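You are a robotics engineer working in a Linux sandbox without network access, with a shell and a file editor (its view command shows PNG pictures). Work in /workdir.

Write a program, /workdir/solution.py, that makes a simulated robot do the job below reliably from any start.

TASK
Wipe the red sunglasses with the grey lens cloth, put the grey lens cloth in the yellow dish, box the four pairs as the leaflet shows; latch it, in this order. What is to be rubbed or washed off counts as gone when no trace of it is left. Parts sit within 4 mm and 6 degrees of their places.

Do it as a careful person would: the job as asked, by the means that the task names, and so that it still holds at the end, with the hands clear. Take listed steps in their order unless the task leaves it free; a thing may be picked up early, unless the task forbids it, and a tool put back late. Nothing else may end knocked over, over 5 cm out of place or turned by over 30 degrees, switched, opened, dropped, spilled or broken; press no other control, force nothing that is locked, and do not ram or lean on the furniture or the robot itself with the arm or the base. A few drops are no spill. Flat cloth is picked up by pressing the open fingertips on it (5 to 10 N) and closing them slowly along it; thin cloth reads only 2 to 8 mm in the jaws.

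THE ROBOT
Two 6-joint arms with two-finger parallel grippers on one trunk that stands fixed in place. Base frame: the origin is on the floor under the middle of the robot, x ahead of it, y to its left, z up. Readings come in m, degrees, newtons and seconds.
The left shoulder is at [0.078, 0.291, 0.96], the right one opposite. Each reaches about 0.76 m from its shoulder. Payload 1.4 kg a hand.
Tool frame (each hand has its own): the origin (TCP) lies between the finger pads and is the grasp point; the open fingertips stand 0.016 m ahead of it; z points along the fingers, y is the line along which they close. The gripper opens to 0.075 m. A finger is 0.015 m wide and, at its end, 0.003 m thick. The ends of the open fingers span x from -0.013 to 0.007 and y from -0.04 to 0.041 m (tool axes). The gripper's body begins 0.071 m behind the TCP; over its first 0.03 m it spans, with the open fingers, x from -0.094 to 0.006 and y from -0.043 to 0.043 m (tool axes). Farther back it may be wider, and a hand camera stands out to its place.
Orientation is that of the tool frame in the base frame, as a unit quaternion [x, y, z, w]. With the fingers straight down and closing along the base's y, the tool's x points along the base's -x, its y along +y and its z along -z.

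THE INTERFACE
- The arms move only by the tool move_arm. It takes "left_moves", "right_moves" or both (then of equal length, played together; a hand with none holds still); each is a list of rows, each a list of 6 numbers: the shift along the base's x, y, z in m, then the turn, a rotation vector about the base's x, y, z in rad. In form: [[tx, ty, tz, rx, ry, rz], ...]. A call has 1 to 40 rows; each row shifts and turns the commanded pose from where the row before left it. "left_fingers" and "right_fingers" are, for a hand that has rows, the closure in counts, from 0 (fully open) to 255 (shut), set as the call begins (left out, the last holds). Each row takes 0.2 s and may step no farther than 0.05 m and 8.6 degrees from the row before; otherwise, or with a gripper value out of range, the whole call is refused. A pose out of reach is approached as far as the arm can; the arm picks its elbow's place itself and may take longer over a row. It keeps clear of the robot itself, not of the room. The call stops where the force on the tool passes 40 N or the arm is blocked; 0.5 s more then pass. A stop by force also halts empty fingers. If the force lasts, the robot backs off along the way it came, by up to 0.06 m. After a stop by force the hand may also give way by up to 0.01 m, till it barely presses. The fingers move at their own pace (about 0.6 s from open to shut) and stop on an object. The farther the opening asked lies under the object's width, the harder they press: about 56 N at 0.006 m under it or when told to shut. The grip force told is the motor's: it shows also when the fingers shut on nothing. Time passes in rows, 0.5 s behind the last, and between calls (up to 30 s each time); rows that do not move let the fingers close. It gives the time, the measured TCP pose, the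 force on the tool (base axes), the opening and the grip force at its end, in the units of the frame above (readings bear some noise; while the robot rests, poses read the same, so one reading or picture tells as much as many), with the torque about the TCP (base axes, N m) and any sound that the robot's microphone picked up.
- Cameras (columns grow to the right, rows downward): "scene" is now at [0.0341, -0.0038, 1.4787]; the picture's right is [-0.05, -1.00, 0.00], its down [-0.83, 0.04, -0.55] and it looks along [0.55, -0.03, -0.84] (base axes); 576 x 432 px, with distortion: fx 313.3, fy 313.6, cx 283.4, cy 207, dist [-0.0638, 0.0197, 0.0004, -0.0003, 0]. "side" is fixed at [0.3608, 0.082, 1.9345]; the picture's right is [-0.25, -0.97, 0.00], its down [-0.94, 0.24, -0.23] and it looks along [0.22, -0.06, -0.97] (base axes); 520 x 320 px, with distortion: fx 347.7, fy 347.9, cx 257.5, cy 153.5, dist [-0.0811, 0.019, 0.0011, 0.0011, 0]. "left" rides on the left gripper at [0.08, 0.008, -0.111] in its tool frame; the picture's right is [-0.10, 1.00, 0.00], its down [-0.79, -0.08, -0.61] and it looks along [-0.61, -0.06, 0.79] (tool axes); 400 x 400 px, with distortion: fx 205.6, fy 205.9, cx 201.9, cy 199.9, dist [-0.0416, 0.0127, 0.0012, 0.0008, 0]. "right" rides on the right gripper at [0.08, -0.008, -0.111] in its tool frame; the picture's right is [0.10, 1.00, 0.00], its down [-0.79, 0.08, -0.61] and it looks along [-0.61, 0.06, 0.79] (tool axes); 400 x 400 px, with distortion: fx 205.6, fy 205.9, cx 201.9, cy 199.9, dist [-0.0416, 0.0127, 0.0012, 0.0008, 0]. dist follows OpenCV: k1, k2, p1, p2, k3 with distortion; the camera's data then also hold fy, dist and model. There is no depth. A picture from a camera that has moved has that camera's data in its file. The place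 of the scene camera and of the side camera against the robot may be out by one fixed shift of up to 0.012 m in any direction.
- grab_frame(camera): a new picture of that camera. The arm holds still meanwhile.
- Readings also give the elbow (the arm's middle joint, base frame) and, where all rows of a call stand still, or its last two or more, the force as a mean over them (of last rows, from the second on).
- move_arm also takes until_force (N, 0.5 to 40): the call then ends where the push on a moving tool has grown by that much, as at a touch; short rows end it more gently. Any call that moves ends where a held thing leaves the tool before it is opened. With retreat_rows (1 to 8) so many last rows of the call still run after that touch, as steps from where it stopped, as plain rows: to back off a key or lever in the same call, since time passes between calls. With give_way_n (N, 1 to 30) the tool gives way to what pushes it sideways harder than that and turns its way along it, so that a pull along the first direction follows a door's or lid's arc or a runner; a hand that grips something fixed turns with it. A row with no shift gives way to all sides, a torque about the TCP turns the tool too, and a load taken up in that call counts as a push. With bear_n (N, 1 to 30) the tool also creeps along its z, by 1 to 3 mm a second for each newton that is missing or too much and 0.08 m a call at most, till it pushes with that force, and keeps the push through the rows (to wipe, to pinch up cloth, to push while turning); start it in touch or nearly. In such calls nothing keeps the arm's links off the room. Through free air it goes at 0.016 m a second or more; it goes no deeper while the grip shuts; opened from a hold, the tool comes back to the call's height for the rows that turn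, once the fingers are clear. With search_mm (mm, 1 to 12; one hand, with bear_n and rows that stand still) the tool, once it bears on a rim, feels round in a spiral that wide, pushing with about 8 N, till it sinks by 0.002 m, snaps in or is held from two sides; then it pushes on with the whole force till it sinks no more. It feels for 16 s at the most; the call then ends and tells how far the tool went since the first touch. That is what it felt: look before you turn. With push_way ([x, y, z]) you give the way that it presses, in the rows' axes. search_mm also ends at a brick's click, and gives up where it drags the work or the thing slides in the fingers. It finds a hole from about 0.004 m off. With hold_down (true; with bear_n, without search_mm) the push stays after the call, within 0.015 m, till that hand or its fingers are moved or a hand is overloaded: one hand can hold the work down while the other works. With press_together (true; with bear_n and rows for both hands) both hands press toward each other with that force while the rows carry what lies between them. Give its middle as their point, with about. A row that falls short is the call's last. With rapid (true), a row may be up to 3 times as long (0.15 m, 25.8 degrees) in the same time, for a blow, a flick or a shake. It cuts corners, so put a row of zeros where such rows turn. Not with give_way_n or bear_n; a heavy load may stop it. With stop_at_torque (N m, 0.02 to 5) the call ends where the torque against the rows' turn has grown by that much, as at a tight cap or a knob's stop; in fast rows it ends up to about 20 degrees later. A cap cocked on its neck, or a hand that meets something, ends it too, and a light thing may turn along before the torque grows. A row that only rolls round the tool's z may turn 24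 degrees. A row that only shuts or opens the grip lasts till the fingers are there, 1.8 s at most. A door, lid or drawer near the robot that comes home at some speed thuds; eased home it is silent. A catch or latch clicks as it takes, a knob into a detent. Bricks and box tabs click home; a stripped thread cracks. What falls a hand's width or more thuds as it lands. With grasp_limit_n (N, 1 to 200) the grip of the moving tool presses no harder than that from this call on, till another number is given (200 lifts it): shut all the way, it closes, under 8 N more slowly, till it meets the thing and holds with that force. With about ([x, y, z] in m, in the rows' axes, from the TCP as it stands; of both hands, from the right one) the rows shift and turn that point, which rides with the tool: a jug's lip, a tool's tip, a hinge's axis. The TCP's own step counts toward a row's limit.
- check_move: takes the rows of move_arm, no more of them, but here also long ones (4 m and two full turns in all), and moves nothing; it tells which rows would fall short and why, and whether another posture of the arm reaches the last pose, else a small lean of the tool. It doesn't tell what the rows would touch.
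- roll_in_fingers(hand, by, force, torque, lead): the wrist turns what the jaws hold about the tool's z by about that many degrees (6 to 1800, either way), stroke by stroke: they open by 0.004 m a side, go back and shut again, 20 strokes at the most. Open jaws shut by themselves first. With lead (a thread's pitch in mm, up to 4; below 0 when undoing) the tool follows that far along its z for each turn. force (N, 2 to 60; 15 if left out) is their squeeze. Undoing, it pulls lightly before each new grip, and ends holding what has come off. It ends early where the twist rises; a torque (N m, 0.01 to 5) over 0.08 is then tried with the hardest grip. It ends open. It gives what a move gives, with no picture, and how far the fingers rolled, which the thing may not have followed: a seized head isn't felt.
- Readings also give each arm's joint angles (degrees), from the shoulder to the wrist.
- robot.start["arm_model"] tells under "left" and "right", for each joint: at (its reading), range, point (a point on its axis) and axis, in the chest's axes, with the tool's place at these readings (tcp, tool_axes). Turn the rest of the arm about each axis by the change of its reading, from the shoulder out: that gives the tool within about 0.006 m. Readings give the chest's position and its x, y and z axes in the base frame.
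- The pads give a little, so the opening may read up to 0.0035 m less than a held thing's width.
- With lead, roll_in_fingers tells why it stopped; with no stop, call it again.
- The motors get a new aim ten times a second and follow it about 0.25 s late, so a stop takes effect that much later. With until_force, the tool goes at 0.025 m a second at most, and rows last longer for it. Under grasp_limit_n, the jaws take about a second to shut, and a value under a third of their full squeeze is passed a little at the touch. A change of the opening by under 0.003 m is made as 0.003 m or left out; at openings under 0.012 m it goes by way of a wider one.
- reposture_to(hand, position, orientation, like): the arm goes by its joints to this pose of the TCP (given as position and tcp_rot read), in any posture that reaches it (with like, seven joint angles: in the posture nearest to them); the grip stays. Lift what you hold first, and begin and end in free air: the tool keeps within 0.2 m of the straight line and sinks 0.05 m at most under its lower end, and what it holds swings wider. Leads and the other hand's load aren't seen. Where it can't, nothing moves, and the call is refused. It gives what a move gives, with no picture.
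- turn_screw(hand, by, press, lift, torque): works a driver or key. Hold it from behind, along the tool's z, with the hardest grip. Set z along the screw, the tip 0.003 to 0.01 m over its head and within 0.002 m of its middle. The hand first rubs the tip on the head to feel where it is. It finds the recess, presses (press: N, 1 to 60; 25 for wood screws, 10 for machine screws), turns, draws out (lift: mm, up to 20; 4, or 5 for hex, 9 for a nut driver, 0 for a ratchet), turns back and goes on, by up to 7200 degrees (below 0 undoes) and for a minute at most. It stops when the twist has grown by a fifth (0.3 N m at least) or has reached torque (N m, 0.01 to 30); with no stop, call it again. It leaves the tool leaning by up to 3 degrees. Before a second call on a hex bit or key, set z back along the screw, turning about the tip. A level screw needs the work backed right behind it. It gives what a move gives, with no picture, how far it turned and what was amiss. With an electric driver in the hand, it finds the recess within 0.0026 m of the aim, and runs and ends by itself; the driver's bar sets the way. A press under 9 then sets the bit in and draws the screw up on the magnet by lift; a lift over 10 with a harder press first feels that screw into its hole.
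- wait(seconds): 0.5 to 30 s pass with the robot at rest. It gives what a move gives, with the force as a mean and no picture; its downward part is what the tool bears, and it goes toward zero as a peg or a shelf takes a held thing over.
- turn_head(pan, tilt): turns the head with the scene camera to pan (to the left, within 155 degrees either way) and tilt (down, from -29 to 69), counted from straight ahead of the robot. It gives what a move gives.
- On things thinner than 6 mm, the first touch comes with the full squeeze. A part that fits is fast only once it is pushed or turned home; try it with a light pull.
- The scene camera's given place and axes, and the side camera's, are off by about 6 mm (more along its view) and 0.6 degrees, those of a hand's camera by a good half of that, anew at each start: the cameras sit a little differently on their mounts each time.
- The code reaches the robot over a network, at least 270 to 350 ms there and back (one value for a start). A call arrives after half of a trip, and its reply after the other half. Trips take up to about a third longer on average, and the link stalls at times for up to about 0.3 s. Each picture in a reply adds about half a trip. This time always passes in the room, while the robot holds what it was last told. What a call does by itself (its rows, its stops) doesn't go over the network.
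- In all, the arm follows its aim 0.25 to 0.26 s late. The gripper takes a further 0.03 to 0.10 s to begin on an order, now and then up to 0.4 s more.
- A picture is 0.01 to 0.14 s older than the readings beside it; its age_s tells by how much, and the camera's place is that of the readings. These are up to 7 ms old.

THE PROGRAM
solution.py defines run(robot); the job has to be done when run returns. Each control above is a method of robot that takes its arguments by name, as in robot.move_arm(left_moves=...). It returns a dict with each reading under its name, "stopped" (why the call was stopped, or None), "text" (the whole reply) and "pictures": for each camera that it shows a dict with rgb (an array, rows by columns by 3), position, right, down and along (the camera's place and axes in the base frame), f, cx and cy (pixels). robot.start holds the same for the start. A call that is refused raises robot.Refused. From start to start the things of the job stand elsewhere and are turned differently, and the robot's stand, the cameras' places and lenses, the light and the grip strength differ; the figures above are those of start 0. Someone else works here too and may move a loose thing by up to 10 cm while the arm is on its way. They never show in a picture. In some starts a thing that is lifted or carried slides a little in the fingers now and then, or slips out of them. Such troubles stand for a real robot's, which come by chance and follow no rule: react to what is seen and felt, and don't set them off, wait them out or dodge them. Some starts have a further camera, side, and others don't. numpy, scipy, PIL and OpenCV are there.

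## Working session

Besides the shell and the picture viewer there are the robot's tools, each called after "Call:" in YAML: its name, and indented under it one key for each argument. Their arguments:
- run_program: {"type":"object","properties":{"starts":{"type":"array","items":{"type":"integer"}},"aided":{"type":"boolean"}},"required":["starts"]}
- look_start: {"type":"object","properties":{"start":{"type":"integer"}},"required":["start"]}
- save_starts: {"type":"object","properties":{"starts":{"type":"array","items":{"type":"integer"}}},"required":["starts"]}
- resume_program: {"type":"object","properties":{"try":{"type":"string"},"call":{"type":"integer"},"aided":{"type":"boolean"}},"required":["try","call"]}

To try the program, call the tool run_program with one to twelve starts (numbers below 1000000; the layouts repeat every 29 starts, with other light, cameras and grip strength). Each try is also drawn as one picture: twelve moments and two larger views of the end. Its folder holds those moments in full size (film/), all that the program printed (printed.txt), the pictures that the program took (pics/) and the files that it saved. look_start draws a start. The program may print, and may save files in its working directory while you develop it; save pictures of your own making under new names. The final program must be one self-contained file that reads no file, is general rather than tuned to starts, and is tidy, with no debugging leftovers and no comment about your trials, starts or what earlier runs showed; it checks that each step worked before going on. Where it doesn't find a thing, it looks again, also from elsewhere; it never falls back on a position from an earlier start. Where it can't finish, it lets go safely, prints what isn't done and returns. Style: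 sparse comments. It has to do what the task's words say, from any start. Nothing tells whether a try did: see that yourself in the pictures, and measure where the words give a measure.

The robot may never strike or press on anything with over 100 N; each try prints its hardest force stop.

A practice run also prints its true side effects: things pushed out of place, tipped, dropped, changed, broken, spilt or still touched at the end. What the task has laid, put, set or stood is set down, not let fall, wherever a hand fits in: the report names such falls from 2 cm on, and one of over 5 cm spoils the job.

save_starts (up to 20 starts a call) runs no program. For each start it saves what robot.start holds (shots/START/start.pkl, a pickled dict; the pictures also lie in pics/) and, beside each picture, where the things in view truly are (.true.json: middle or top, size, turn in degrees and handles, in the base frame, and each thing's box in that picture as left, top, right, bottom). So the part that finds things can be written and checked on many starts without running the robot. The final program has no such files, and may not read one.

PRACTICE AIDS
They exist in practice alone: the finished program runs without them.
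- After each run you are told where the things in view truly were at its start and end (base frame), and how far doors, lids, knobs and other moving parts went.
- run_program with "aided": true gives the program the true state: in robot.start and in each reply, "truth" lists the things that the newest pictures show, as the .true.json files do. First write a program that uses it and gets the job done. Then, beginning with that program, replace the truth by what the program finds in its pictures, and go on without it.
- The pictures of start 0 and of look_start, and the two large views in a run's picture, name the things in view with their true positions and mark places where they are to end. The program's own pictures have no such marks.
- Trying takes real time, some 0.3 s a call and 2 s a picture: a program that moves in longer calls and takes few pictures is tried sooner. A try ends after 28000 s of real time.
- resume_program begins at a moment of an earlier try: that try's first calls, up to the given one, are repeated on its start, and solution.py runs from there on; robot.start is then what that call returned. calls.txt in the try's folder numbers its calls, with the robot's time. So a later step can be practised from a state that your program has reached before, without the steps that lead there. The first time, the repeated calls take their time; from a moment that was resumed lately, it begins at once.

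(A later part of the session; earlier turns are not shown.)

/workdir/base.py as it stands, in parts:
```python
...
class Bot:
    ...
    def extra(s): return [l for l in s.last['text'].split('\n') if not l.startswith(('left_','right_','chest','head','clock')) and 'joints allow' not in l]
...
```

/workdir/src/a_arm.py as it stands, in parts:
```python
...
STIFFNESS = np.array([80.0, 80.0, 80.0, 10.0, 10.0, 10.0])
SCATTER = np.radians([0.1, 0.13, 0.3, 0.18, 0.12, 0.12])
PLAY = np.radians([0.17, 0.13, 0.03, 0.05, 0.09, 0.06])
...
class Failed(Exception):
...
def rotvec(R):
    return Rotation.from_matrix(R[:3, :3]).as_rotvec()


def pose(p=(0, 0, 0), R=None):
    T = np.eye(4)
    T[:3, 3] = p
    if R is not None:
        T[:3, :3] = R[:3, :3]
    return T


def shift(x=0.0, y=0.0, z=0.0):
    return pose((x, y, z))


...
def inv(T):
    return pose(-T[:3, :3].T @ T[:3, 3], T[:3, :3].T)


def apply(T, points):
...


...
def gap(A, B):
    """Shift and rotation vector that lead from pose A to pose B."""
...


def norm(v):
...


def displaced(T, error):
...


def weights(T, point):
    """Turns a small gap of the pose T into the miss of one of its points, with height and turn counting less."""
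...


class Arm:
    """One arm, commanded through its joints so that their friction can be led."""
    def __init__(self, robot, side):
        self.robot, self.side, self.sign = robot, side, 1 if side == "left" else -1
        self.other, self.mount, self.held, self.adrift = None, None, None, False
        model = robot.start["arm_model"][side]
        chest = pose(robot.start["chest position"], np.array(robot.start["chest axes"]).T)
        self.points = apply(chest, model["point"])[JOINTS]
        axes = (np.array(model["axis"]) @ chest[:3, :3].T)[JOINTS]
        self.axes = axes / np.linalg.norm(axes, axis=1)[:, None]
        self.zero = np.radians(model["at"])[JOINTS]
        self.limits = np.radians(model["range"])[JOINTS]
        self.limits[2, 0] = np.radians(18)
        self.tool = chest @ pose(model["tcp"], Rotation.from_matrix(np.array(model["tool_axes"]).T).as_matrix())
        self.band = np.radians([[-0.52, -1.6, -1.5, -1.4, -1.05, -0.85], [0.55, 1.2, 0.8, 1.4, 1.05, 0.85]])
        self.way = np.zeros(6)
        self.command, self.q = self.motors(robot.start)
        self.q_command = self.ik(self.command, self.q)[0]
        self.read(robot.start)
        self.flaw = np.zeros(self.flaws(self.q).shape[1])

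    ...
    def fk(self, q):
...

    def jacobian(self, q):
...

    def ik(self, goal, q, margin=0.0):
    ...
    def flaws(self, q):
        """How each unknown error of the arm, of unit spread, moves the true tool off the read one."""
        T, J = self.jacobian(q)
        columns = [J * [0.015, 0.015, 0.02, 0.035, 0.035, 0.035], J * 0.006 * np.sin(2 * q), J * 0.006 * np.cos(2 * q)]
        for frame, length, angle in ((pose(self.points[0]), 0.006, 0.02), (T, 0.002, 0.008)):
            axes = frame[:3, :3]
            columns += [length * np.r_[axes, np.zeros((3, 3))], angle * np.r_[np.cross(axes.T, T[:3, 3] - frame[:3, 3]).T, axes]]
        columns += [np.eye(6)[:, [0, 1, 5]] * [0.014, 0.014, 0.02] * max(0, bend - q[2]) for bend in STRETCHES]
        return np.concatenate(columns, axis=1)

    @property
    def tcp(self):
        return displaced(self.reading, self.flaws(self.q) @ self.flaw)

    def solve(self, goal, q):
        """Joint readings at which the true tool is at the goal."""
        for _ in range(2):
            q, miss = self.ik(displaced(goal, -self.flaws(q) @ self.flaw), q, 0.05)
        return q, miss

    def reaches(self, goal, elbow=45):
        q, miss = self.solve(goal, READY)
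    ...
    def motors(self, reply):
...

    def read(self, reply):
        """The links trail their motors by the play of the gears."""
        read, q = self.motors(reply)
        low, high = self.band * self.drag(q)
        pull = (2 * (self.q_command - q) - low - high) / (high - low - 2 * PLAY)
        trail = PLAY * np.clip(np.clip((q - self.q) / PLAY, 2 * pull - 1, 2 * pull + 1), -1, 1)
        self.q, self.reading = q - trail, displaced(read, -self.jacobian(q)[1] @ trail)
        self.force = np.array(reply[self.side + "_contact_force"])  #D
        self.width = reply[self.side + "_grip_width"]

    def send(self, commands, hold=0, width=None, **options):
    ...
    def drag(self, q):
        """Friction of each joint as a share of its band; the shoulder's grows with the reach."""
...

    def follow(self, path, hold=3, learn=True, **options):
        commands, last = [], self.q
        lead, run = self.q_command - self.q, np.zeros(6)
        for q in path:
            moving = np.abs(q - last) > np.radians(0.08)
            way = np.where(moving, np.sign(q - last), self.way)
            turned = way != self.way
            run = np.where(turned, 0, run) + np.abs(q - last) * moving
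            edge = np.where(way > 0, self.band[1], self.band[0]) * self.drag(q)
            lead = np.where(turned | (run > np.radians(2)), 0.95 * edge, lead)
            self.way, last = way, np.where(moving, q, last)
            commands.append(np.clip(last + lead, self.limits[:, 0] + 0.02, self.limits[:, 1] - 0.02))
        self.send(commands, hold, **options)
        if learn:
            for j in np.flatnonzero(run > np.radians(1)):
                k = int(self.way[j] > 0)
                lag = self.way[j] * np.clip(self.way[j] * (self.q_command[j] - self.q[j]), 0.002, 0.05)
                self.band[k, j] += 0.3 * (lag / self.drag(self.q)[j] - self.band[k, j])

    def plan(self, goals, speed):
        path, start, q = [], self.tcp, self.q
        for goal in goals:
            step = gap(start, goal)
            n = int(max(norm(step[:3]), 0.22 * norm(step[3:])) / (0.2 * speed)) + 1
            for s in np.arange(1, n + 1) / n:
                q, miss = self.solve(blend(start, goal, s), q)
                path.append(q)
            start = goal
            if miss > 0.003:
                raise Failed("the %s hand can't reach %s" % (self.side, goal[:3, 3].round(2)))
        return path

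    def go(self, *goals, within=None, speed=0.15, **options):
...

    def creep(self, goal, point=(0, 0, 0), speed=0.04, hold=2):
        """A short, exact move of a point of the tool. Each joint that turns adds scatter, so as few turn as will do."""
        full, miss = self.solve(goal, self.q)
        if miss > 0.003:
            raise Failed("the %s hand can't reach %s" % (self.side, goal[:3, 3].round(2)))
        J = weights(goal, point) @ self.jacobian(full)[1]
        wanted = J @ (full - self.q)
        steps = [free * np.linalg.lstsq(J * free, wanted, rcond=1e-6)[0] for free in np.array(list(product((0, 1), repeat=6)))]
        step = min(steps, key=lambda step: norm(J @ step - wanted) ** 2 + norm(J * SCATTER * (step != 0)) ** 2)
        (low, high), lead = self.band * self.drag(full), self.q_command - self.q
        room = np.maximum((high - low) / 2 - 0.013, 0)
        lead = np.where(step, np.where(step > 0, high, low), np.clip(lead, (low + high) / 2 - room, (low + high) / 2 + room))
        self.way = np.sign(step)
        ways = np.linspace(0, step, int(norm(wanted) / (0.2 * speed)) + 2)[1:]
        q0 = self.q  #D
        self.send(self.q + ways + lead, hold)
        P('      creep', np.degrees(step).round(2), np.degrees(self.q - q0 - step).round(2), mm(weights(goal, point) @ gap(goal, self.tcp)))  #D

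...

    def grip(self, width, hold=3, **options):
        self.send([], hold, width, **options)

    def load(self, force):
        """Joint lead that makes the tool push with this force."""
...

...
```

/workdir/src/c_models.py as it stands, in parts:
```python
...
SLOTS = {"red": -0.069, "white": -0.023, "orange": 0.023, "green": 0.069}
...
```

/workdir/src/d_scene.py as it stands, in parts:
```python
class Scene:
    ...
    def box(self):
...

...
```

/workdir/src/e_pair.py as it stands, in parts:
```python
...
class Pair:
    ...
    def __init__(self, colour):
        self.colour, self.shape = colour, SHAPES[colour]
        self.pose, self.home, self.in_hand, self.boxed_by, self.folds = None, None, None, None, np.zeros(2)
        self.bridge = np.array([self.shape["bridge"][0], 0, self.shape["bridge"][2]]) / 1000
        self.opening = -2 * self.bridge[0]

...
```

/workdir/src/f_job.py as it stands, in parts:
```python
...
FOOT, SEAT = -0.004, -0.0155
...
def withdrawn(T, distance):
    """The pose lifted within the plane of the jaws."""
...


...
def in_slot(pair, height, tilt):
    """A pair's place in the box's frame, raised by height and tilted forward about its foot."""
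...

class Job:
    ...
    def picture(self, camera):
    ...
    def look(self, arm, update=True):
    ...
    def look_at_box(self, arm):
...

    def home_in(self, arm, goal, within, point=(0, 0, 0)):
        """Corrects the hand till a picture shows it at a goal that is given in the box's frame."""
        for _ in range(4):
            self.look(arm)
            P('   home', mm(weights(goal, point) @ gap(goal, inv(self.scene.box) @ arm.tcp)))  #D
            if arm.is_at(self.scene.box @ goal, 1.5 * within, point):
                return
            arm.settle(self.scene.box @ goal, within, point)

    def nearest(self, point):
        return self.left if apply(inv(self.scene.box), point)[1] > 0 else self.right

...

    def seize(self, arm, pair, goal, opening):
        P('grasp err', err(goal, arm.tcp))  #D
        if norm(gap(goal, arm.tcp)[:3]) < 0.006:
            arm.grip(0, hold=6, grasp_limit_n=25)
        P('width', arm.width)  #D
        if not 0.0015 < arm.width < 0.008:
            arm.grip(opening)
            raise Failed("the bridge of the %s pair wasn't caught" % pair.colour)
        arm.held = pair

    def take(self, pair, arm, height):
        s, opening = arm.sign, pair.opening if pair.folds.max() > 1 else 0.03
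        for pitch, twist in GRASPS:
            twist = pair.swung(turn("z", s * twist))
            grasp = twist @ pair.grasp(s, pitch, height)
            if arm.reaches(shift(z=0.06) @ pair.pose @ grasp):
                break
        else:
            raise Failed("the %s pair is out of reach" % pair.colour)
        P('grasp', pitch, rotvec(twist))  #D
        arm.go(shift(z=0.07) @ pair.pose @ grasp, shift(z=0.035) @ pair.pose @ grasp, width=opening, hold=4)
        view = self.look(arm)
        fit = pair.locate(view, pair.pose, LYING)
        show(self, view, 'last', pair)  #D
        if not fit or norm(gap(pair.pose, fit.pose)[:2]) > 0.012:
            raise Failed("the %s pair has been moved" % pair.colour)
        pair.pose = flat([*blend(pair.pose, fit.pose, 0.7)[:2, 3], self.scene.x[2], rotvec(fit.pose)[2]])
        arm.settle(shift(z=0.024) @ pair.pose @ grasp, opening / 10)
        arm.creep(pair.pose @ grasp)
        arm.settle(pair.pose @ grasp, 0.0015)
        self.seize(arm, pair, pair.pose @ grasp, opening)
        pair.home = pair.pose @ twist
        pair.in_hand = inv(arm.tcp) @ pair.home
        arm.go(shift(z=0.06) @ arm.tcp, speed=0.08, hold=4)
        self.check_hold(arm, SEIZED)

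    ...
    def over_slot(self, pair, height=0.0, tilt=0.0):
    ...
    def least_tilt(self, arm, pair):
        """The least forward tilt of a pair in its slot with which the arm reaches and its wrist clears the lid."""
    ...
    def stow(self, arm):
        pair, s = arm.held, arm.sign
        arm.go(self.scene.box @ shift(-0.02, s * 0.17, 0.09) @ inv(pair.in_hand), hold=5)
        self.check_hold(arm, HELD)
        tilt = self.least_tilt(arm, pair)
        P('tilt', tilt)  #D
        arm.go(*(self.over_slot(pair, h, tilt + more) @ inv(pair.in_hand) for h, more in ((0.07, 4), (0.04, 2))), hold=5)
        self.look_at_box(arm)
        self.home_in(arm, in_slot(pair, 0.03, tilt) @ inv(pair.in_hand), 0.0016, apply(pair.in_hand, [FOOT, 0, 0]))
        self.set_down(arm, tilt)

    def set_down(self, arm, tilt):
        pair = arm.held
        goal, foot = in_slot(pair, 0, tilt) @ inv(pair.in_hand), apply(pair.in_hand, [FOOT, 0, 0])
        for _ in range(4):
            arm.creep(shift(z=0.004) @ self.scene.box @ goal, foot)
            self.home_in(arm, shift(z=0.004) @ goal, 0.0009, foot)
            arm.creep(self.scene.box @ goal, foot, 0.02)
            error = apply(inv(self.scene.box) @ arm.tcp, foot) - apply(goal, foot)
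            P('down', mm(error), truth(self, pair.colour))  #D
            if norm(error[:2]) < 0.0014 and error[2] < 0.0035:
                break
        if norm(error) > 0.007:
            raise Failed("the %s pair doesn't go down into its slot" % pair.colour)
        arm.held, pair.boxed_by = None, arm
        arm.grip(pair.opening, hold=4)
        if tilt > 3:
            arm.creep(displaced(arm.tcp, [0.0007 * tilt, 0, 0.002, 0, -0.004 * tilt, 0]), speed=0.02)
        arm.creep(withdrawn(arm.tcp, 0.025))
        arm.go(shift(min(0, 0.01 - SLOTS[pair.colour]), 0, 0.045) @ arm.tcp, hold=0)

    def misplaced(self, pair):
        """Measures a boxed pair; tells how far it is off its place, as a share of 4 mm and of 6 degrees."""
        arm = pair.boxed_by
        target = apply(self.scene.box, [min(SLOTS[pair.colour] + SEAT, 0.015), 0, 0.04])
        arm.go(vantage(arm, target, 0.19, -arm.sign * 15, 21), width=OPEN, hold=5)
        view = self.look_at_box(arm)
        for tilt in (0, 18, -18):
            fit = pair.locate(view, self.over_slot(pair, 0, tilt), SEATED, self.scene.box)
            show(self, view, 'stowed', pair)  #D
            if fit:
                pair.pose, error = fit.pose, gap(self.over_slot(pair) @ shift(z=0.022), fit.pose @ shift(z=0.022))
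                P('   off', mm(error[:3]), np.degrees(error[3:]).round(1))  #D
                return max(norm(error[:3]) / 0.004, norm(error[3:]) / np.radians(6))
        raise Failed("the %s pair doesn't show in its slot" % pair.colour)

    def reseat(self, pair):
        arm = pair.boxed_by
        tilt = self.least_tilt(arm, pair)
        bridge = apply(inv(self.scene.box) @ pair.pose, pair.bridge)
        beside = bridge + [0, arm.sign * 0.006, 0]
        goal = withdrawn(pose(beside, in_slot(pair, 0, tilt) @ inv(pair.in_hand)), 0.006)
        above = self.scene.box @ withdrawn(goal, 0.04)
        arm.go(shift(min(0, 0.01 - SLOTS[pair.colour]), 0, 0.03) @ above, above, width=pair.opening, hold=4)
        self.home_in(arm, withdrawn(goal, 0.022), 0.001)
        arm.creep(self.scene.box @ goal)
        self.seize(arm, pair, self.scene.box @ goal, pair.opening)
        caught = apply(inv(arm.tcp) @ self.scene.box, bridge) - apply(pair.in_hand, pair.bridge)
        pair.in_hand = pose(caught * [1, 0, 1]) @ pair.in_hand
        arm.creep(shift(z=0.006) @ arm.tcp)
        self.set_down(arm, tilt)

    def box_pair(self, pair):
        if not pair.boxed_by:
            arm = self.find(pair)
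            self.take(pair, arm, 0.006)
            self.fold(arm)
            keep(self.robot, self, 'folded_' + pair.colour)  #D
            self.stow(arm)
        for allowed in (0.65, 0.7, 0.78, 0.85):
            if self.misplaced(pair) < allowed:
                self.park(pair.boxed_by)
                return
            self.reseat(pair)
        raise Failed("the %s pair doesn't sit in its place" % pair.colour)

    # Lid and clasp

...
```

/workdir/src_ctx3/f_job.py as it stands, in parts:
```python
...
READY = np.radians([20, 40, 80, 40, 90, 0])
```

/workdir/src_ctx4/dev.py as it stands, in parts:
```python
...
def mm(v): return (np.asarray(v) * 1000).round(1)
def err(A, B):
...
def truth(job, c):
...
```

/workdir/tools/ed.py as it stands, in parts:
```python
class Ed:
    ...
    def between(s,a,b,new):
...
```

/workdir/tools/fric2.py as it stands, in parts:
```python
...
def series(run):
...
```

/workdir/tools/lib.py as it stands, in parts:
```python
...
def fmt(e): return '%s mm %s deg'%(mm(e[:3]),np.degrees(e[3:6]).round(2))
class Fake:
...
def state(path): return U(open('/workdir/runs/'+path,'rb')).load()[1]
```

```bash
cd /workdir && cat src/c_models.py | head -75; grep -n "reading\|\.band\|\.drag" src/[b-f]_*.py
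```

```text
TONES = {"red": (1, -1, 0), "white": (1, 0.3, -0.3), "orange": (0.8, 0.2, -1), "green": (-1, 1.3, -0.3),
         "brown": (0.9, 0, -1), "pale": (0, 0, 1), "dark": (-0.25, -0.35, -0.4)}
HUES = {"red": (1.0, -0.05), "orange": (0.53, -0.85), "green": (-0.75, -0.66)}
SLOTS = {"red": -0.069, "white": -0.023, "orange": 0.023, "green": 0.069}
BOX_X, BOX_Y, BOX_TOP, BOX_FLOOR, BOX_INSIDE = 0.0962, 0.088, 0.031, 0.006, 0.082
LID_PIVOT, CLASP_PIVOT, SHUT_TOP = shift(0.098, 0, 0.032), shift(-0.0974, 0, 0.0402), 0.059
BOARD_X, BOARD_Y, BOARD_THICK = 0.1034, 0.45, 0.005
FINGER_BACK = np.array([[7.1, 2.2, 12.4], [7.9, 6.6, -15.3], [8.6, 13.9, -35.1], [8.2, 20.4, -49.6], [8.8, 21.4, -53.9]]) / 1000
FINGER_FIN = np.array([[-2.7, 0, 15.7], [-15.9, 0, 1.9], [-26.5, 0, -14.9], [-41.1, 0, -37.7]]) / 1000
SHAPES = {
    "red": dict(rim=(41.3, 22.8, 30.7, 20.9, 3.3, -0.8, 2.9, 0.2), wrap=(-8.4, 0.6, 4.2, 0.5), gauge=(1.6, 0.4),
                bridge=(-8.5, 31.6, 34.2, 2.2), temple=(6.6, 76.8, 30.6, 98.0, -1.3, -2.6, 133.2, -5.4, -26.3)),
    "white": dict(rim=(41.4, 22.2, 30.2, 21.2, 3.4, -0.6, 3.2, 0.7), wrap=(-8.9, 2.8, 2.8, 0.5), gauge=(1.5, 0.6),
                  bridge=(-8.4, 32.0, 33.8, 2.4), temple=(6.6, 76.8, 30.6, 98.0, -1.3, -2.6, 133.2, -5.4, -26.3)),
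    "orange": dict(rim=(35.4, 22.2, 25.6, 20.6, 2.4, -1.4, 3.5, 0.2), wrap=(-6.4, 2.8, 1.2, 0.4), gauge=(1.7, 0.4),
                   bridge=(-6.3, 32.3, 32.3, 2.0), temple=(4.6, 65.4, 30.9, 98.6, -1.1, -2.7, 129.8, -5.2, -25.5)),
    "green": dict(rim=(41.2, 22.1, 30.6, 20.2, 3.4, -2.3, 4.5, 1.0), wrap=(-8.7, 1.2, 3.8, 0.6), gauge=(1.5, 0.5),
                  bridge=(-8.0, 31.5, 40.4, 1.9), temple=(6.6, 76.8, 30.6, 98.0, -1.3, -2.6, 133.2, -5.4, -26.3)),
}


def finger_edges(width):
    edges = []
    for s in (-1, 1):
        back, fin = ((line + [0, width / 2, 0]) * [1, s, 1] for line in (FINGER_BACK, FINGER_FIN))
        edges += [strip(a, b, [0, -s, 0], TONES["dark"], n) for a, b, n in zip(back, back[1:], (10, 8, 8, 4))]
        edges += [strip(a, b, [0, s, 0], TONES["dark"], n) for a, b, n in zip(fin, fin[1:], (4, 10, 8))]
        edges.append(strip(back[0] - [0, s * 0.0014, 0], back[0] - [0, s * 0.0008, 0], -UP, TONES["dark"], 3))
    return np.concatenate(edges)


def box_edges():
    X, Y, top, floor = BOX_X, BOX_Y, BOX_TOP, BOX_FLOOR
    brown, edges = TONES["brown"], []
    for s in (-1, 1):
        inside, outside = s * BOX_INSIDE, s * Y
        for colour, x in SLOTS.items():
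            tone = TONES["pale" if colour == "white" else colour]
            edges += [strip([x + 0.005 + s * 0.011, -0.04, floor], [x + 0.005 + s * 0.011, 0.04, floor], [-s, 0, 0], tone, 10),
                      strip([x - 0.006, s * 0.04, floor], [x + 0.016, s * 0.04, floor], [0, -s, 0], tone, 4),
                      strip([x - 0.014, outside, top], [x + 0.014, outside, top], [0, -s, 0], tone, 5),
                      strip([x - 0.014, inside, 0.01], [x + 0.014, inside, 0.01], UP, tone, 3)]
            for end in (x - 0.014, x + 0.014):
                inward = [np.sign(x - end), 0, 0]
                edges += [strip([end, outside, top], [end, inside, top], inward, tone, 2),
                          strip([end, inside, 0.03], [end, inside, 0.014], inward, tone, 3)]
        edges += [strip([s * 0.0927, -0.08, top], [s * 0.0927, 0.08, top], [s, 0, 0], brown, 12),
                  strip([-0.088, outside, 0.0005], [0.088, outside, 0.0005], UP, brown, 12)]
    edges.append(strip([-X, -0.08, 0.0007], [-X, 0.08, 0.0007], UP, brown, 16))
    return np.concatenate(edges)


def board_edges(eye):
    X, Y, pale = BOARD_X, BOARD_Y, TONES["pale"]
    low = -BOARD_THICK if eye[0] < -X else 0
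    edges = [strip([-X, -Y, low], [-X, Y, low], [1, 0, 0], pale, 70)]
    for s in (-1, 1):
        edges += [strip([X, s * 0.1, 0], [X, s * Y, 0], [-1, 0, 0], pale, 25),
                  strip([-X, s * Y, 0], [X, s * Y, 0], [0, -s, 0], pale, 12)]
    return np.concatenate(edges)


def shut_edges(eye):
    """The outline of the shut box as seen from the eye."""
    half, middle, axes = np.array([BOX_X, BOX_Y, SHUT_TOP / 2]), UP * SHUT_TOP / 2, np.eye(3)
    facing = {(i, s): s * (eye - middle)[i] > half[i] for i in range(3) for s in (-1, 1)}
    edges = []
    for (i, s), seen in facing.items():
        for (j, t), also in facing.items():
            if i != j and seen and not also:
                centre, span = middle + half * (s * axes[i] + t * axes[j]), 0.9 * half * axes[3 - i - j]
                edges.append(strip(centre - span, centre + span, -t * axes[j], TONES["brown"], int(200 * norm(span))))
    return np.concatenate(edges)
src/d_scene.py:46:            return displaced(arm.reading, x) @ arm.mount
src/d_scene.py:117:    given, edges = inv(arm.reading) @ view.pose, finger_edges(arm.width)
```

```bash
cd /workdir && grep -B12 SETBACK runs/044_start7/out.txt | head -30 | cut -c1-260; cd tools; cat > t.py <<'EOF'
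from lib import *
log=pickle.load(open('/workdir/runs/044_start7/log.pkl','rb')); arm=Arm(Fake(log[0]),'left'); print(np.degrees(arm.limits).T)
for run in ('044_start7','044_start0','044_start10','044_start11','044_start8'):
  S=pickle.load(open(f'/workdir/runs/{run}/series.pkl','rb'))
  for side in S:
    P=np.degrees(np.concatenate([r['path'] for r in S[side]])); print(run,side,P.min(0).round(),P.max(0).round())
EOF
python3 t.py
```

```text
18 near 94/0.72 green rel box [ -60.8 -195.     0. ] [-0. -0. -0.] folds [-0. -0.] | TRUE(0) [ -61. -195.   23.] yaw 0.0 tilt 0 folds [0.0, 0.0]
grasp 30 [0. 0. 0.]
20 scene 41/0.85 box 0/0 surprise [-0.1  0.   0.1] [ 0.1  0.  -0.1] box [ 0.4895  0.0047  0.7516 -0.0022]
20 last 97/0.70 green rel box [ -61.2 -195.5   -0. ] [ 0.   0.  -0.1] folds [-0.  0.] | TRUE(0) [ -61. -195.   23.] yaw 0.0 tilt 0 folds [0.0, 0.0]
      creep [ 0.    1.26  0.   -0.45  0.57  0.3 ] [ 0.   -0.17  0.   -0.8   0.17  0.31] [ 3.5  0.2  0.7 -0.5 -0.2 -0.1]
      creep [ 0.    0.17 -0.    0.8  -0.17 -0.31] [ 0.   -0.15 -0.02 -0.36 -0.07 -0.08] [ 2.   0.6  0.7 -0.3  0.   0.2]
      creep [ 0.    4.06  0.   -1.95  0.   -0.47] [ 0.   -0.07  0.    0.07  0.   -0.04] [ 0.  -0.   0.3 -0.6  1.3  0.5]
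grasp err [ 0.  -0.   0.5] mm [-0.8  1.8  0.7] deg
width 0.0027
26 scene 45/1.00 box 0/0 surprise [-0.  -0.   0.2] [ 0.2 -0.  -0.1] box [ 0.4893  0.0046  0.7517 -0.0026]
26 held 76/0.72 green rel box [ -56.4 -193.4   59.7] [ 0.5 -3.6 -0.2] folds [ 1. -1.] | TRUE(0) [ -58. -195.   84.] yaw 1.0 tilt 4 folds [0.0, 0.0]
   in hand change [-1.2 -0.9  1.1] mm [-0.4  3.7 -0.1] deg
SETBACK 27 the left hand can't reach [0.28 0.16 1.23] ['line 1329, in box_pair', 'line 1233, in fold', 'line 255, in go', 'line 251, in plan']
[[-148.  -88.   18.  -88.    2. -118.]
 [ 173.  118.  175.   88.  178.  118.]]
044_start7 left [ -41.  -41.   48.  -23.   12. -112.] [ 57.  63. 139.  87. 109.  71.]
044_start7 right [ -17.  -45.   47.  -53.   13. -111.] [ 44.  66. 155.  87.  99.  71.]
044_start0 left [ -17.  -44.   33.  -27.   13. -111.] [ 40.  67. 141.  85. 100.  72.]
044_start0 right [-13. -40.  42. -18.  14. -92.] [ 43.  68. 135.  85.  99.  69.]
044_start10 left [-13. -42.  44. -58.  11. -99.] [ 68.  66. 154.  87. 110.  70.]
044_start10 right [ -23.  -46.   69.  -24.   15. -107.] [ 45.  46. 138.  87.  99.  75.]
044_start11 left [ -18.  -42.   49.  -30.   14. -113.] [ 42.  51. 141.  86. 101.  71.]
044_start11 right [-14. -39.  62. -20.  15. -88.] [ 46.  52. 137.  87.  99.  69.]
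044_start8 left [ -19.  -44.   54.  -25.   14. -112.] [ 58.  59. 139.  86. 110.  75.]
044_start8 right [ -25.  -46.   51.  -61.   10. -114.] [ 39.  56. 159.  87.  96.  74.]
```

```bash
cd /workdir && cp -r src src_ctx5 && cat tools/ed.py && cd tools && cat > t.py <<'EOF'
from ed import Ed
R=Ed('a_arm.py')
R("""        self.way = np.zeros(6)
        self.command, self.q = self.motors""","""        self.way, self.extra = np.zeros(6), np.zeros((2, 6))
        self.command, self.q = self.motors""")
R('''    @property
    def tcp(self):
        return displaced(self.reading, self.flaws(self.q) @ self.flaw)
''','''    def placed(self, q):
        return displaced(self.fk(q), self.flaws(q) @ self.flaw)

    @property
    def tcp(self):
        return self.placed(self.q)
''')
R('''        for _ in range(2):
            q, miss = self.ik(displaced(goal, -self.flaws(q) @ self.flaw), q, 0.05)
        return q, miss
''','''        error = self.flaws(q) @ self.flaw
        for share in (1, 0.5, 0.5, 0):
            q, miss = self.ik(displaced(goal, -error), q, 0.05)
            error += share * (self.flaws(q) @ self.flaw - error)
        return q, miss
''')
R("""        read, q = self.motors(reply)
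        low, high = self.band * self.drag(q)
""","""        q = self.motors(reply)[1]
        low, high = self.band * self.drag(q)
""")
R("""        trail = PLAY * np.clip(np.clip((q - self.q) / PLAY, 2 * pull - 1, 2 * pull + 1), -1, 1)
        self.q, self.reading = q - trail, displaced(read, -self.jacobian(q)[1] @ trail)
""","""        self.q = q - PLAY * np.clip(np.clip((q - self.q) / PLAY, 2 * pull - 1, 2 * pull + 1), -1, 1)
        self.reading = self.fk(self.q)
""")
R.between("        self.send(commands, hold, **options)\n        if learn:","    def plan(",'''        self.send(commands, hold, **options)
        self.extra[:] = 0
        if learn and hold:
            for j in np.flatnonzero(run > np.radians(1)):
                k = int(self.way[j] > 0)
                lag = self.way[j] * np.clip(self.way[j] * (self.q_command[j] - self.q[j]), 0.002, 0.05)
                self.band[k, j] += 0.2 * (lag / self.drag(self.q)[j] - self.band[k, j])
            self.note_lag(self.way * (run > np.radians(1)) * [0.2, 0.1, 0.7, 0.1, 0.1, 0.1])

    def edges(self):
        """The leads at which the joints begin to turn, down and up, in the present posture."""
        return self.band * self.drag(self.q) + self.extra

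    def note_lag(self, way):
        low, high = self.edges()
        excess = np.abs(way) * (self.q_command - self.q - np.where(way > 0, high, low))
        self.extra = np.clip(self.extra + excess * np.where([way < 0, way > 0], 1, [0.5, 0, 0.6, 0.3, 0.5, 0]), -0.035, 0.035)

''')
R("""            if miss > 0.003:
                raise Failed("the %s hand can't reach %s" % (self.side, goal[:3, 3].round(2)))
        return path""","""            if miss > max(0.003, 0.1 * speed):
                raise Failed("the %s hand can't reach %s" % (self.side, goal[:3, 3].round(2)))
        return path""")
R.between("    def creep(","    def grip(",'''    def creep(self, goal, point=(0, 0, 0), speed=0.04, learn=True):
        """A short, exact move of a point of the tool. Each joint that turns adds scatter, so as few turn as will do."""
        start, step, weight = self.q, np.zeros(6), weights(goal, point)
        for _ in range(2):
            T = self.placed(start + step)
            J = weight @ np.array([gap(T, self.placed(start + step + bit)) for bit in 0.001 * np.eye(6)]).T / 0.001
            wanted = weight @ gap(T, goal) + J @ step
            steps = [free * np.linalg.lstsq(J * free, wanted, rcond=1e-6)[0] for free in np.array(list(product((0, 1), repeat=6)))]
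            step = min(steps, key=lambda s: norm(J @ s - wanted) ** 2 + norm(J * (SCATTER * (s != 0) + 0.02 * np.abs(s))) ** 2)
        low, high = self.edges()
        middle, half = (low + high) / 2, (high - low) / 2
        room, self.way = np.maximum(half - 0.015, 0), np.sign(step)
        stiction = 1 + 0.2 * np.exp(-np.abs(step) / 0.015)
        lead = middle + np.where(step, self.way * half * stiction, np.clip(self.q_command - start - middle, -room, room))
        self.send(start + lead + np.linspace(0, step, int(norm(wanted) / (0.2 * speed)) + 2)[1:], 2)
        P('      creep', np.degrees(step).round(2), np.degrees(self.q - start - step).round(2), mm(weight @ gap(goal, self.tcp)))  #D
        if learn:
            self.note_lag(0.5 * np.where(np.abs(self.q - start) > 0.005, np.sign(self.q - start), self.way))

    def lifted(self, goal, height):
        """The pose from which the shoulder alone lowers the tool onto the goal."""
        way = self.jacobian(self.q)[1][:, 1]
        return displaced(goal, way * height / way[2])

    def settle(self, goal, within, point=(0, 0, 0), slack=0.0):
        """Creeps till the point is at its goal, or up to slack higher or lower; tells whether it was there already."""
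        for k in range(7):
            aim = self.lifted(goal, np.clip(apply(self.tcp, point)[2] - apply(goal, point)[2], -slack, slack))
            error = weights(aim, point) @ gap(aim, self.tcp)
            if norm(error[:3]) < within * (1 + k / 8) and norm(error[3:]) < 0.002:
                break
            self.creep(aim if abs(error[2]) < within / 2 else goal, point)
        return k == 0

''')
R("SCATTER = np.radians([0.1, 0.13, 0.3, 0.18, 0.12, 0.12])","SCATTER = np.radians([0.1, 0.13, 0.3, 0.16, 0.11, 0.25])")

R=Ed('e_pair.py')
R("self.opening = -2 * self.bridge[0]","self.opening = self.shape[\"temple\"][0] / 1000 - self.bridge[0] - 0.0025")

R=Ed('f_job.py')
R.between("    def home_in(","    def nearest(",'''    def home_in(self, arm, goal, within, point=(0, 0, 0), slack=0.0):
        """Corrects the hand till a picture shows it at a goal that is fixed to the box."""
        goal = inv(self.scene.box) @ goal
        for k in range(3):
            self.look(arm)
            P('   home', mm(weights(goal, point) @ gap(goal, inv(self.scene.box) @ arm.tcp)))  #D
            if arm.settle(self.scene.box @ goal, within * (1 + k / 3), point, slack):
                return

''')
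R("""        self.home_in(arm, in_slot(pair, 0.03, tilt) @ inv(pair.in_hand), 0.0016, apply(pair.in_hand, [FOOT, 0, 0]))
""","""        above = arm.lifted(self.over_slot(pair, 0.026, tilt) @ inv(pair.in_hand), 0.006)
        arm.settle(above, 0.002, apply(pair.in_hand, [FOOT, 0, 0]), 0.005)
        self.look_at_box(arm)
""")
R.between("    def set_down(","    def misplaced(",'''    def set_down(self, arm, tilt):
        pair, foot = arm.held, apply(arm.held.in_hand, [FOOT, 0, 0])

        def goal(height):
            return arm.lifted(self.over_slot(pair, 0, tilt) @ inv(pair.in_hand), height)

        def error():
            return apply(arm.tcp, foot) - apply(goal(0), foot)

        for _ in range(3):
            arm.creep(goal(0.007), foot)
            self.home_in(arm, goal(0.006), 0.0008, foot, 0.004)
            for depth in (0.001, 0.002, 0.003):
                if error()[2] > 0.0007:
                    arm.creep(arm.lifted(arm.tcp, -error()[2] - depth), foot, 0.02, learn=False)
            P('down', mm(error()), truth(self, pair.colour), np.degrees(gap(goal(0), arm.tcp)[3:]).round(1))  #D
            if norm(error()[:2]) < 0.0018 and error()[2] < 0.003:
                break
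        if norm(error()) > 0.007:
            raise Failed("the %s pair doesn't go down into its slot" % pair.colour)
        self.picture(arm.side); P('before', truth(self, pair.colour))  #D
        arm.held, pair.boxed_by = None, arm
        arm.grip(pair.opening, hold=4)
        if tilt > 5:
            arm.creep(displaced(arm.tcp, [0.0005 * tilt, 0, 0.002, 0, -0.004 * tilt, 0]), speed=0.02)
        self.picture(arm.side); P('after', truth(self, pair.colour), arm.width)  #D
        self.withdraw(arm, pair)

    def withdraw(self, arm, pair):
        arm.creep(withdrawn(arm.tcp, 0.025))
        arm.go(shift(min(0, 0.01 - SLOTS[pair.colour]), 0, 0.045) @ arm.tcp, hold=0)

''')
R.between("    def reseat(","    def box_pair(",'''    def reseat(self, pair):
        """Takes a boxed pair up again and sets it down anew; one that has tipped forward is only pushed upright."""
        arm = pair.boxed_by
        tilt, bridge = self.least_tilt(arm, pair), apply(pair.pose, pair.bridge)
        lean = -rotvec(inv(self.scene.box) @ pair.pose)[1]
        tipped = lean > np.radians(12)
        goal = withdrawn(pose(bridge + [-0.012 * tipped, arm.sign * 0.006, 0], self.over_slot(pair, 0, tilt) @ inv(pair.in_hand)), 0.006)
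        goal, bridge = inv(self.scene.box) @ goal, apply(inv(self.scene.box), bridge)
        above = self.scene.box @ withdrawn(goal, 0.035)
        arm.go(shift(min(0, 0.01 - SLOTS[pair.colour]), 0, 0.035) @ above, above, width=0 if tipped else pair.opening, hold=4)
        self.look_at_box(arm)
        arm.settle(self.scene.box @ withdrawn(goal, 0.03), 0.002, slack=0.004)
        for _ in range(3):
            arm.creep(self.scene.box @ withdrawn(goal, 0.016))
            self.home_in(arm, self.scene.box @ withdrawn(goal, 0.015), 0.0008, slack=0.002)
            arm.creep(self.scene.box @ withdrawn(goal, 0.001), learn=False)
            P('grasp err', err(self.scene.box @ goal, arm.tcp))  #D
            if norm(gap(self.scene.box @ goal, arm.tcp)[:3]) < 0.005:
                break
        else:
            return self.withdraw(arm, pair)
        if tipped:
            arm.creep(shift(0.005 + 0.03 * lean, 0, 0.003) @ arm.tcp, speed=0.015)
            return self.withdraw(arm, pair)
        if not self.seize(arm, pair, pair.opening):
            return self.withdraw(arm, pair)
        caught = apply(inv(arm.tcp) @ self.scene.box, bridge) - apply(pair.in_hand, pair.bridge)
        pair.in_hand = pose(caught * [1, 0, 1]) @ pair.in_hand
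        self.set_down(arm, tilt)

''')
R("(0.65, 0.7, 0.78, 0.85)","(0.72, 0.75, 0.8, 0.85, 0.9)")
R.between("    def seize(","    def take(",'''    def seize(self, arm, pair, opening):
        arm.grip(0, hold=6, grasp_limit_n=25)
        P('width', arm.width)  #D
        if 0.0015 < arm.width < 0.008:
            arm.held = pair
        else:
            arm.grip(opening)
        return arm.held is pair

''')
R("""        arm.settle(shift(z=0.024) @ pair.pose @ grasp, opening / 10)
        arm.creep(pair.pose @ grasp)
        arm.settle(pair.pose @ grasp, 0.0015)
        self.seize(arm, pair, pair.pose @ grasp, opening)
""","""        arm.settle(shift(z=0.02) @ pair.pose @ grasp, opening / 10, slack=0.002)
        arm.creep(pair.pose @ grasp)
        arm.settle(pair.pose @ grasp, 0.0015, slack=0.0015)
        P('grasp err', err(pair.pose @ grasp, arm.tcp))  #D
        if norm(gap(pair.pose @ grasp, arm.tcp)[:3]) > 0.006 or not self.seize(arm, pair, opening):
            arm.creep(withdrawn(arm.tcp, 0.025))
            raise Failed("the bridge of the %s pair wasn't caught" % pair.colour)
""")
EOF
python3 t.py; cd ..; grep -n "is_at\|seize(" src/*.py; ./b.sh box
```

```text
class Ed:
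    def __init__(s,f): s.f='/workdir/src/'+f; s.s=open(s.f).read()
    def __call__(s,a,b):
        assert s.s.count(a)==1,(s.s.count(a),a); s.s=s.s.replace(a,b); open(s.f,'w').write(s.s)
    def between(s,a,b,new):
        i=s.s.index(a); j=s.s.index(b,i+1); s.s=s.s[:i]+new+s.s[j:]; open(s.f,'w').write(s.s)
src/f_job.py:182:    def seize(self, arm, pair, opening):
src/f_job.py:212:        if norm(gap(pair.pose @ grasp, arm.tcp)[:3]) > 0.006 or not self.seize(arm, pair, opening):
src/f_job.py:507:        if not self.seize(arm, pair, pair.opening):
```

```bash
cd /workdir/tools && cat > t.py <<'EOF'
from ed import Ed
R=Ed('f_job.py')
R("""        pair.in_hand = pose(caught * [1, 0, 1]) @ pair.in_hand
""","""        pair.in_hand = pose(caught * [1, 0, 1]) @ pair.in_hand
        arm.creep(shift(z=0.007) @ arm.tcp)
""")
EOF
python3 t.py; cd ..; ./b.sh box; cd tools; cat > t.py <<'EOF'
from lib import *
import time
P=print
J=state('044_start0/state_folded_orange.pkl'); arm=J.left; arm.extra=np.zeros((2,6)); pair=arm.held
goal=J.over_slot(pair,0.03,0)@inv(pair.in_hand)
t=time.time(); arm.q=arm.solve(goal,READY)[0]; print(time.time()-t, fmt(gap(goal,arm.tcp)),np.degrees(arm.q)); arm.q_command=arm.q
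def send(c,hold): 
    print(np.degrees(c[-1]-arm.q),len(c)); arm.q_command=c[-1]; lo,hi=arm.band*arm.drag(arm.q); arm.q=np.clip(arm.q,c[-1]-hi,c[-1]-lo)
arm.send=send
g=arm.lifted(J.over_slot(pair,0,0)@inv(pair.in_hand),0.006)
t=time.time(); arm.creep(g); print(time.time()-t); print(arm.settle(shift(0.002,0.001)@g,0.0008,slack=0.004)); print(np.degrees(arm.extra))
arm.creep(arm.lifted(arm.tcp,-0.007))
EOF
python3 t.py
```

```text
0.010106086730957031 [ 0.1 -0.1 -0.1] mm [ 0.02  0.01 -0.01] deg [ 33.0434  55.5306  55.8298  51.5555  68.4589 -55.6858]
[-0.0935  4.9243  0.     -3.2712  0.     -0.0025] 2Traceback (most recent call last):
  File "/workdir/tools/t.py", line 11, in <module>
    t=time.time(); arm.creep(g); print(time.time()-t); print(arm.settle(shift(0.002,0.001)@g,0.0008,slack=0.004)); print(np.degrees(arm.extra))
                   ~~~~~~~~~^^^
  File "/workdir/src/a_arm.py", line 290, in creep
    P('      creep', np.degrees(step).round(2), np.degrees(self.q - start - step).round(2), mm(weight @ gap(goal, self.tcp)))  #D
    ^
NameError: name 'P' is not defined. Did you mean: 'UP'?
```

```bash
cd /workdir/tools && python3 - <<'EOF'
from ed import Ed
R=Ed('a_arm.py')
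R("int(norm(wanted) / (0.2 * speed)) + 2)[1:], 2)","int(norm(gap(self.tcp, goal)[:3]) / (0.2 * speed)) + 2)[1:], 2)")
EOF
sed -i 's/^P=print/import lib; lib.P=print/' t.py; python3 t.py; cd ..; ./b.sh box
```

```text
0.0054552555084228516 [ 0.1 -0.1 -0.1] mm [ 0.02  0.01 -0.01] deg [ 33.0434  55.5306  55.8298  51.5555  68.4589 -55.6858]
[-0.0935  4.9243  0.     -3.2712  0.     -0.0025] 3
      creep [ 0.    2.86  0.   -2.07  0.    0.  ] [ 0.    0.02  0.   -0.03  0.    0.  ] [ 0.4  0.1 -0.   0.6  0.9 -0. ]
0.012209415435791016
[-0.0935  1.1934  0.     -0.3174  1.422  -2.2491] 1
      creep [ 0.    0.    0.    0.    0.39 -0.95] [ 0.    0.    0.    0.    0.14 -0.07] [ 0.   0.4 -0.2  0.8  0.4 -0.6]
False
[[ 0.      0.      0.      0.      0.     -0.    ]
 [ 0.     -0.0108  0.      0.      0.      0.    ]]
[-0.0935  3.0509  0.     -0.3174  0.0291 -0.3729] 1
      creep [0.   0.79 0.   0.   0.   0.  ] [0.  0.2 0.  0.  0.  0. ] [-0.7  0.5 -0.9  0.1  0.1  0. ]
```

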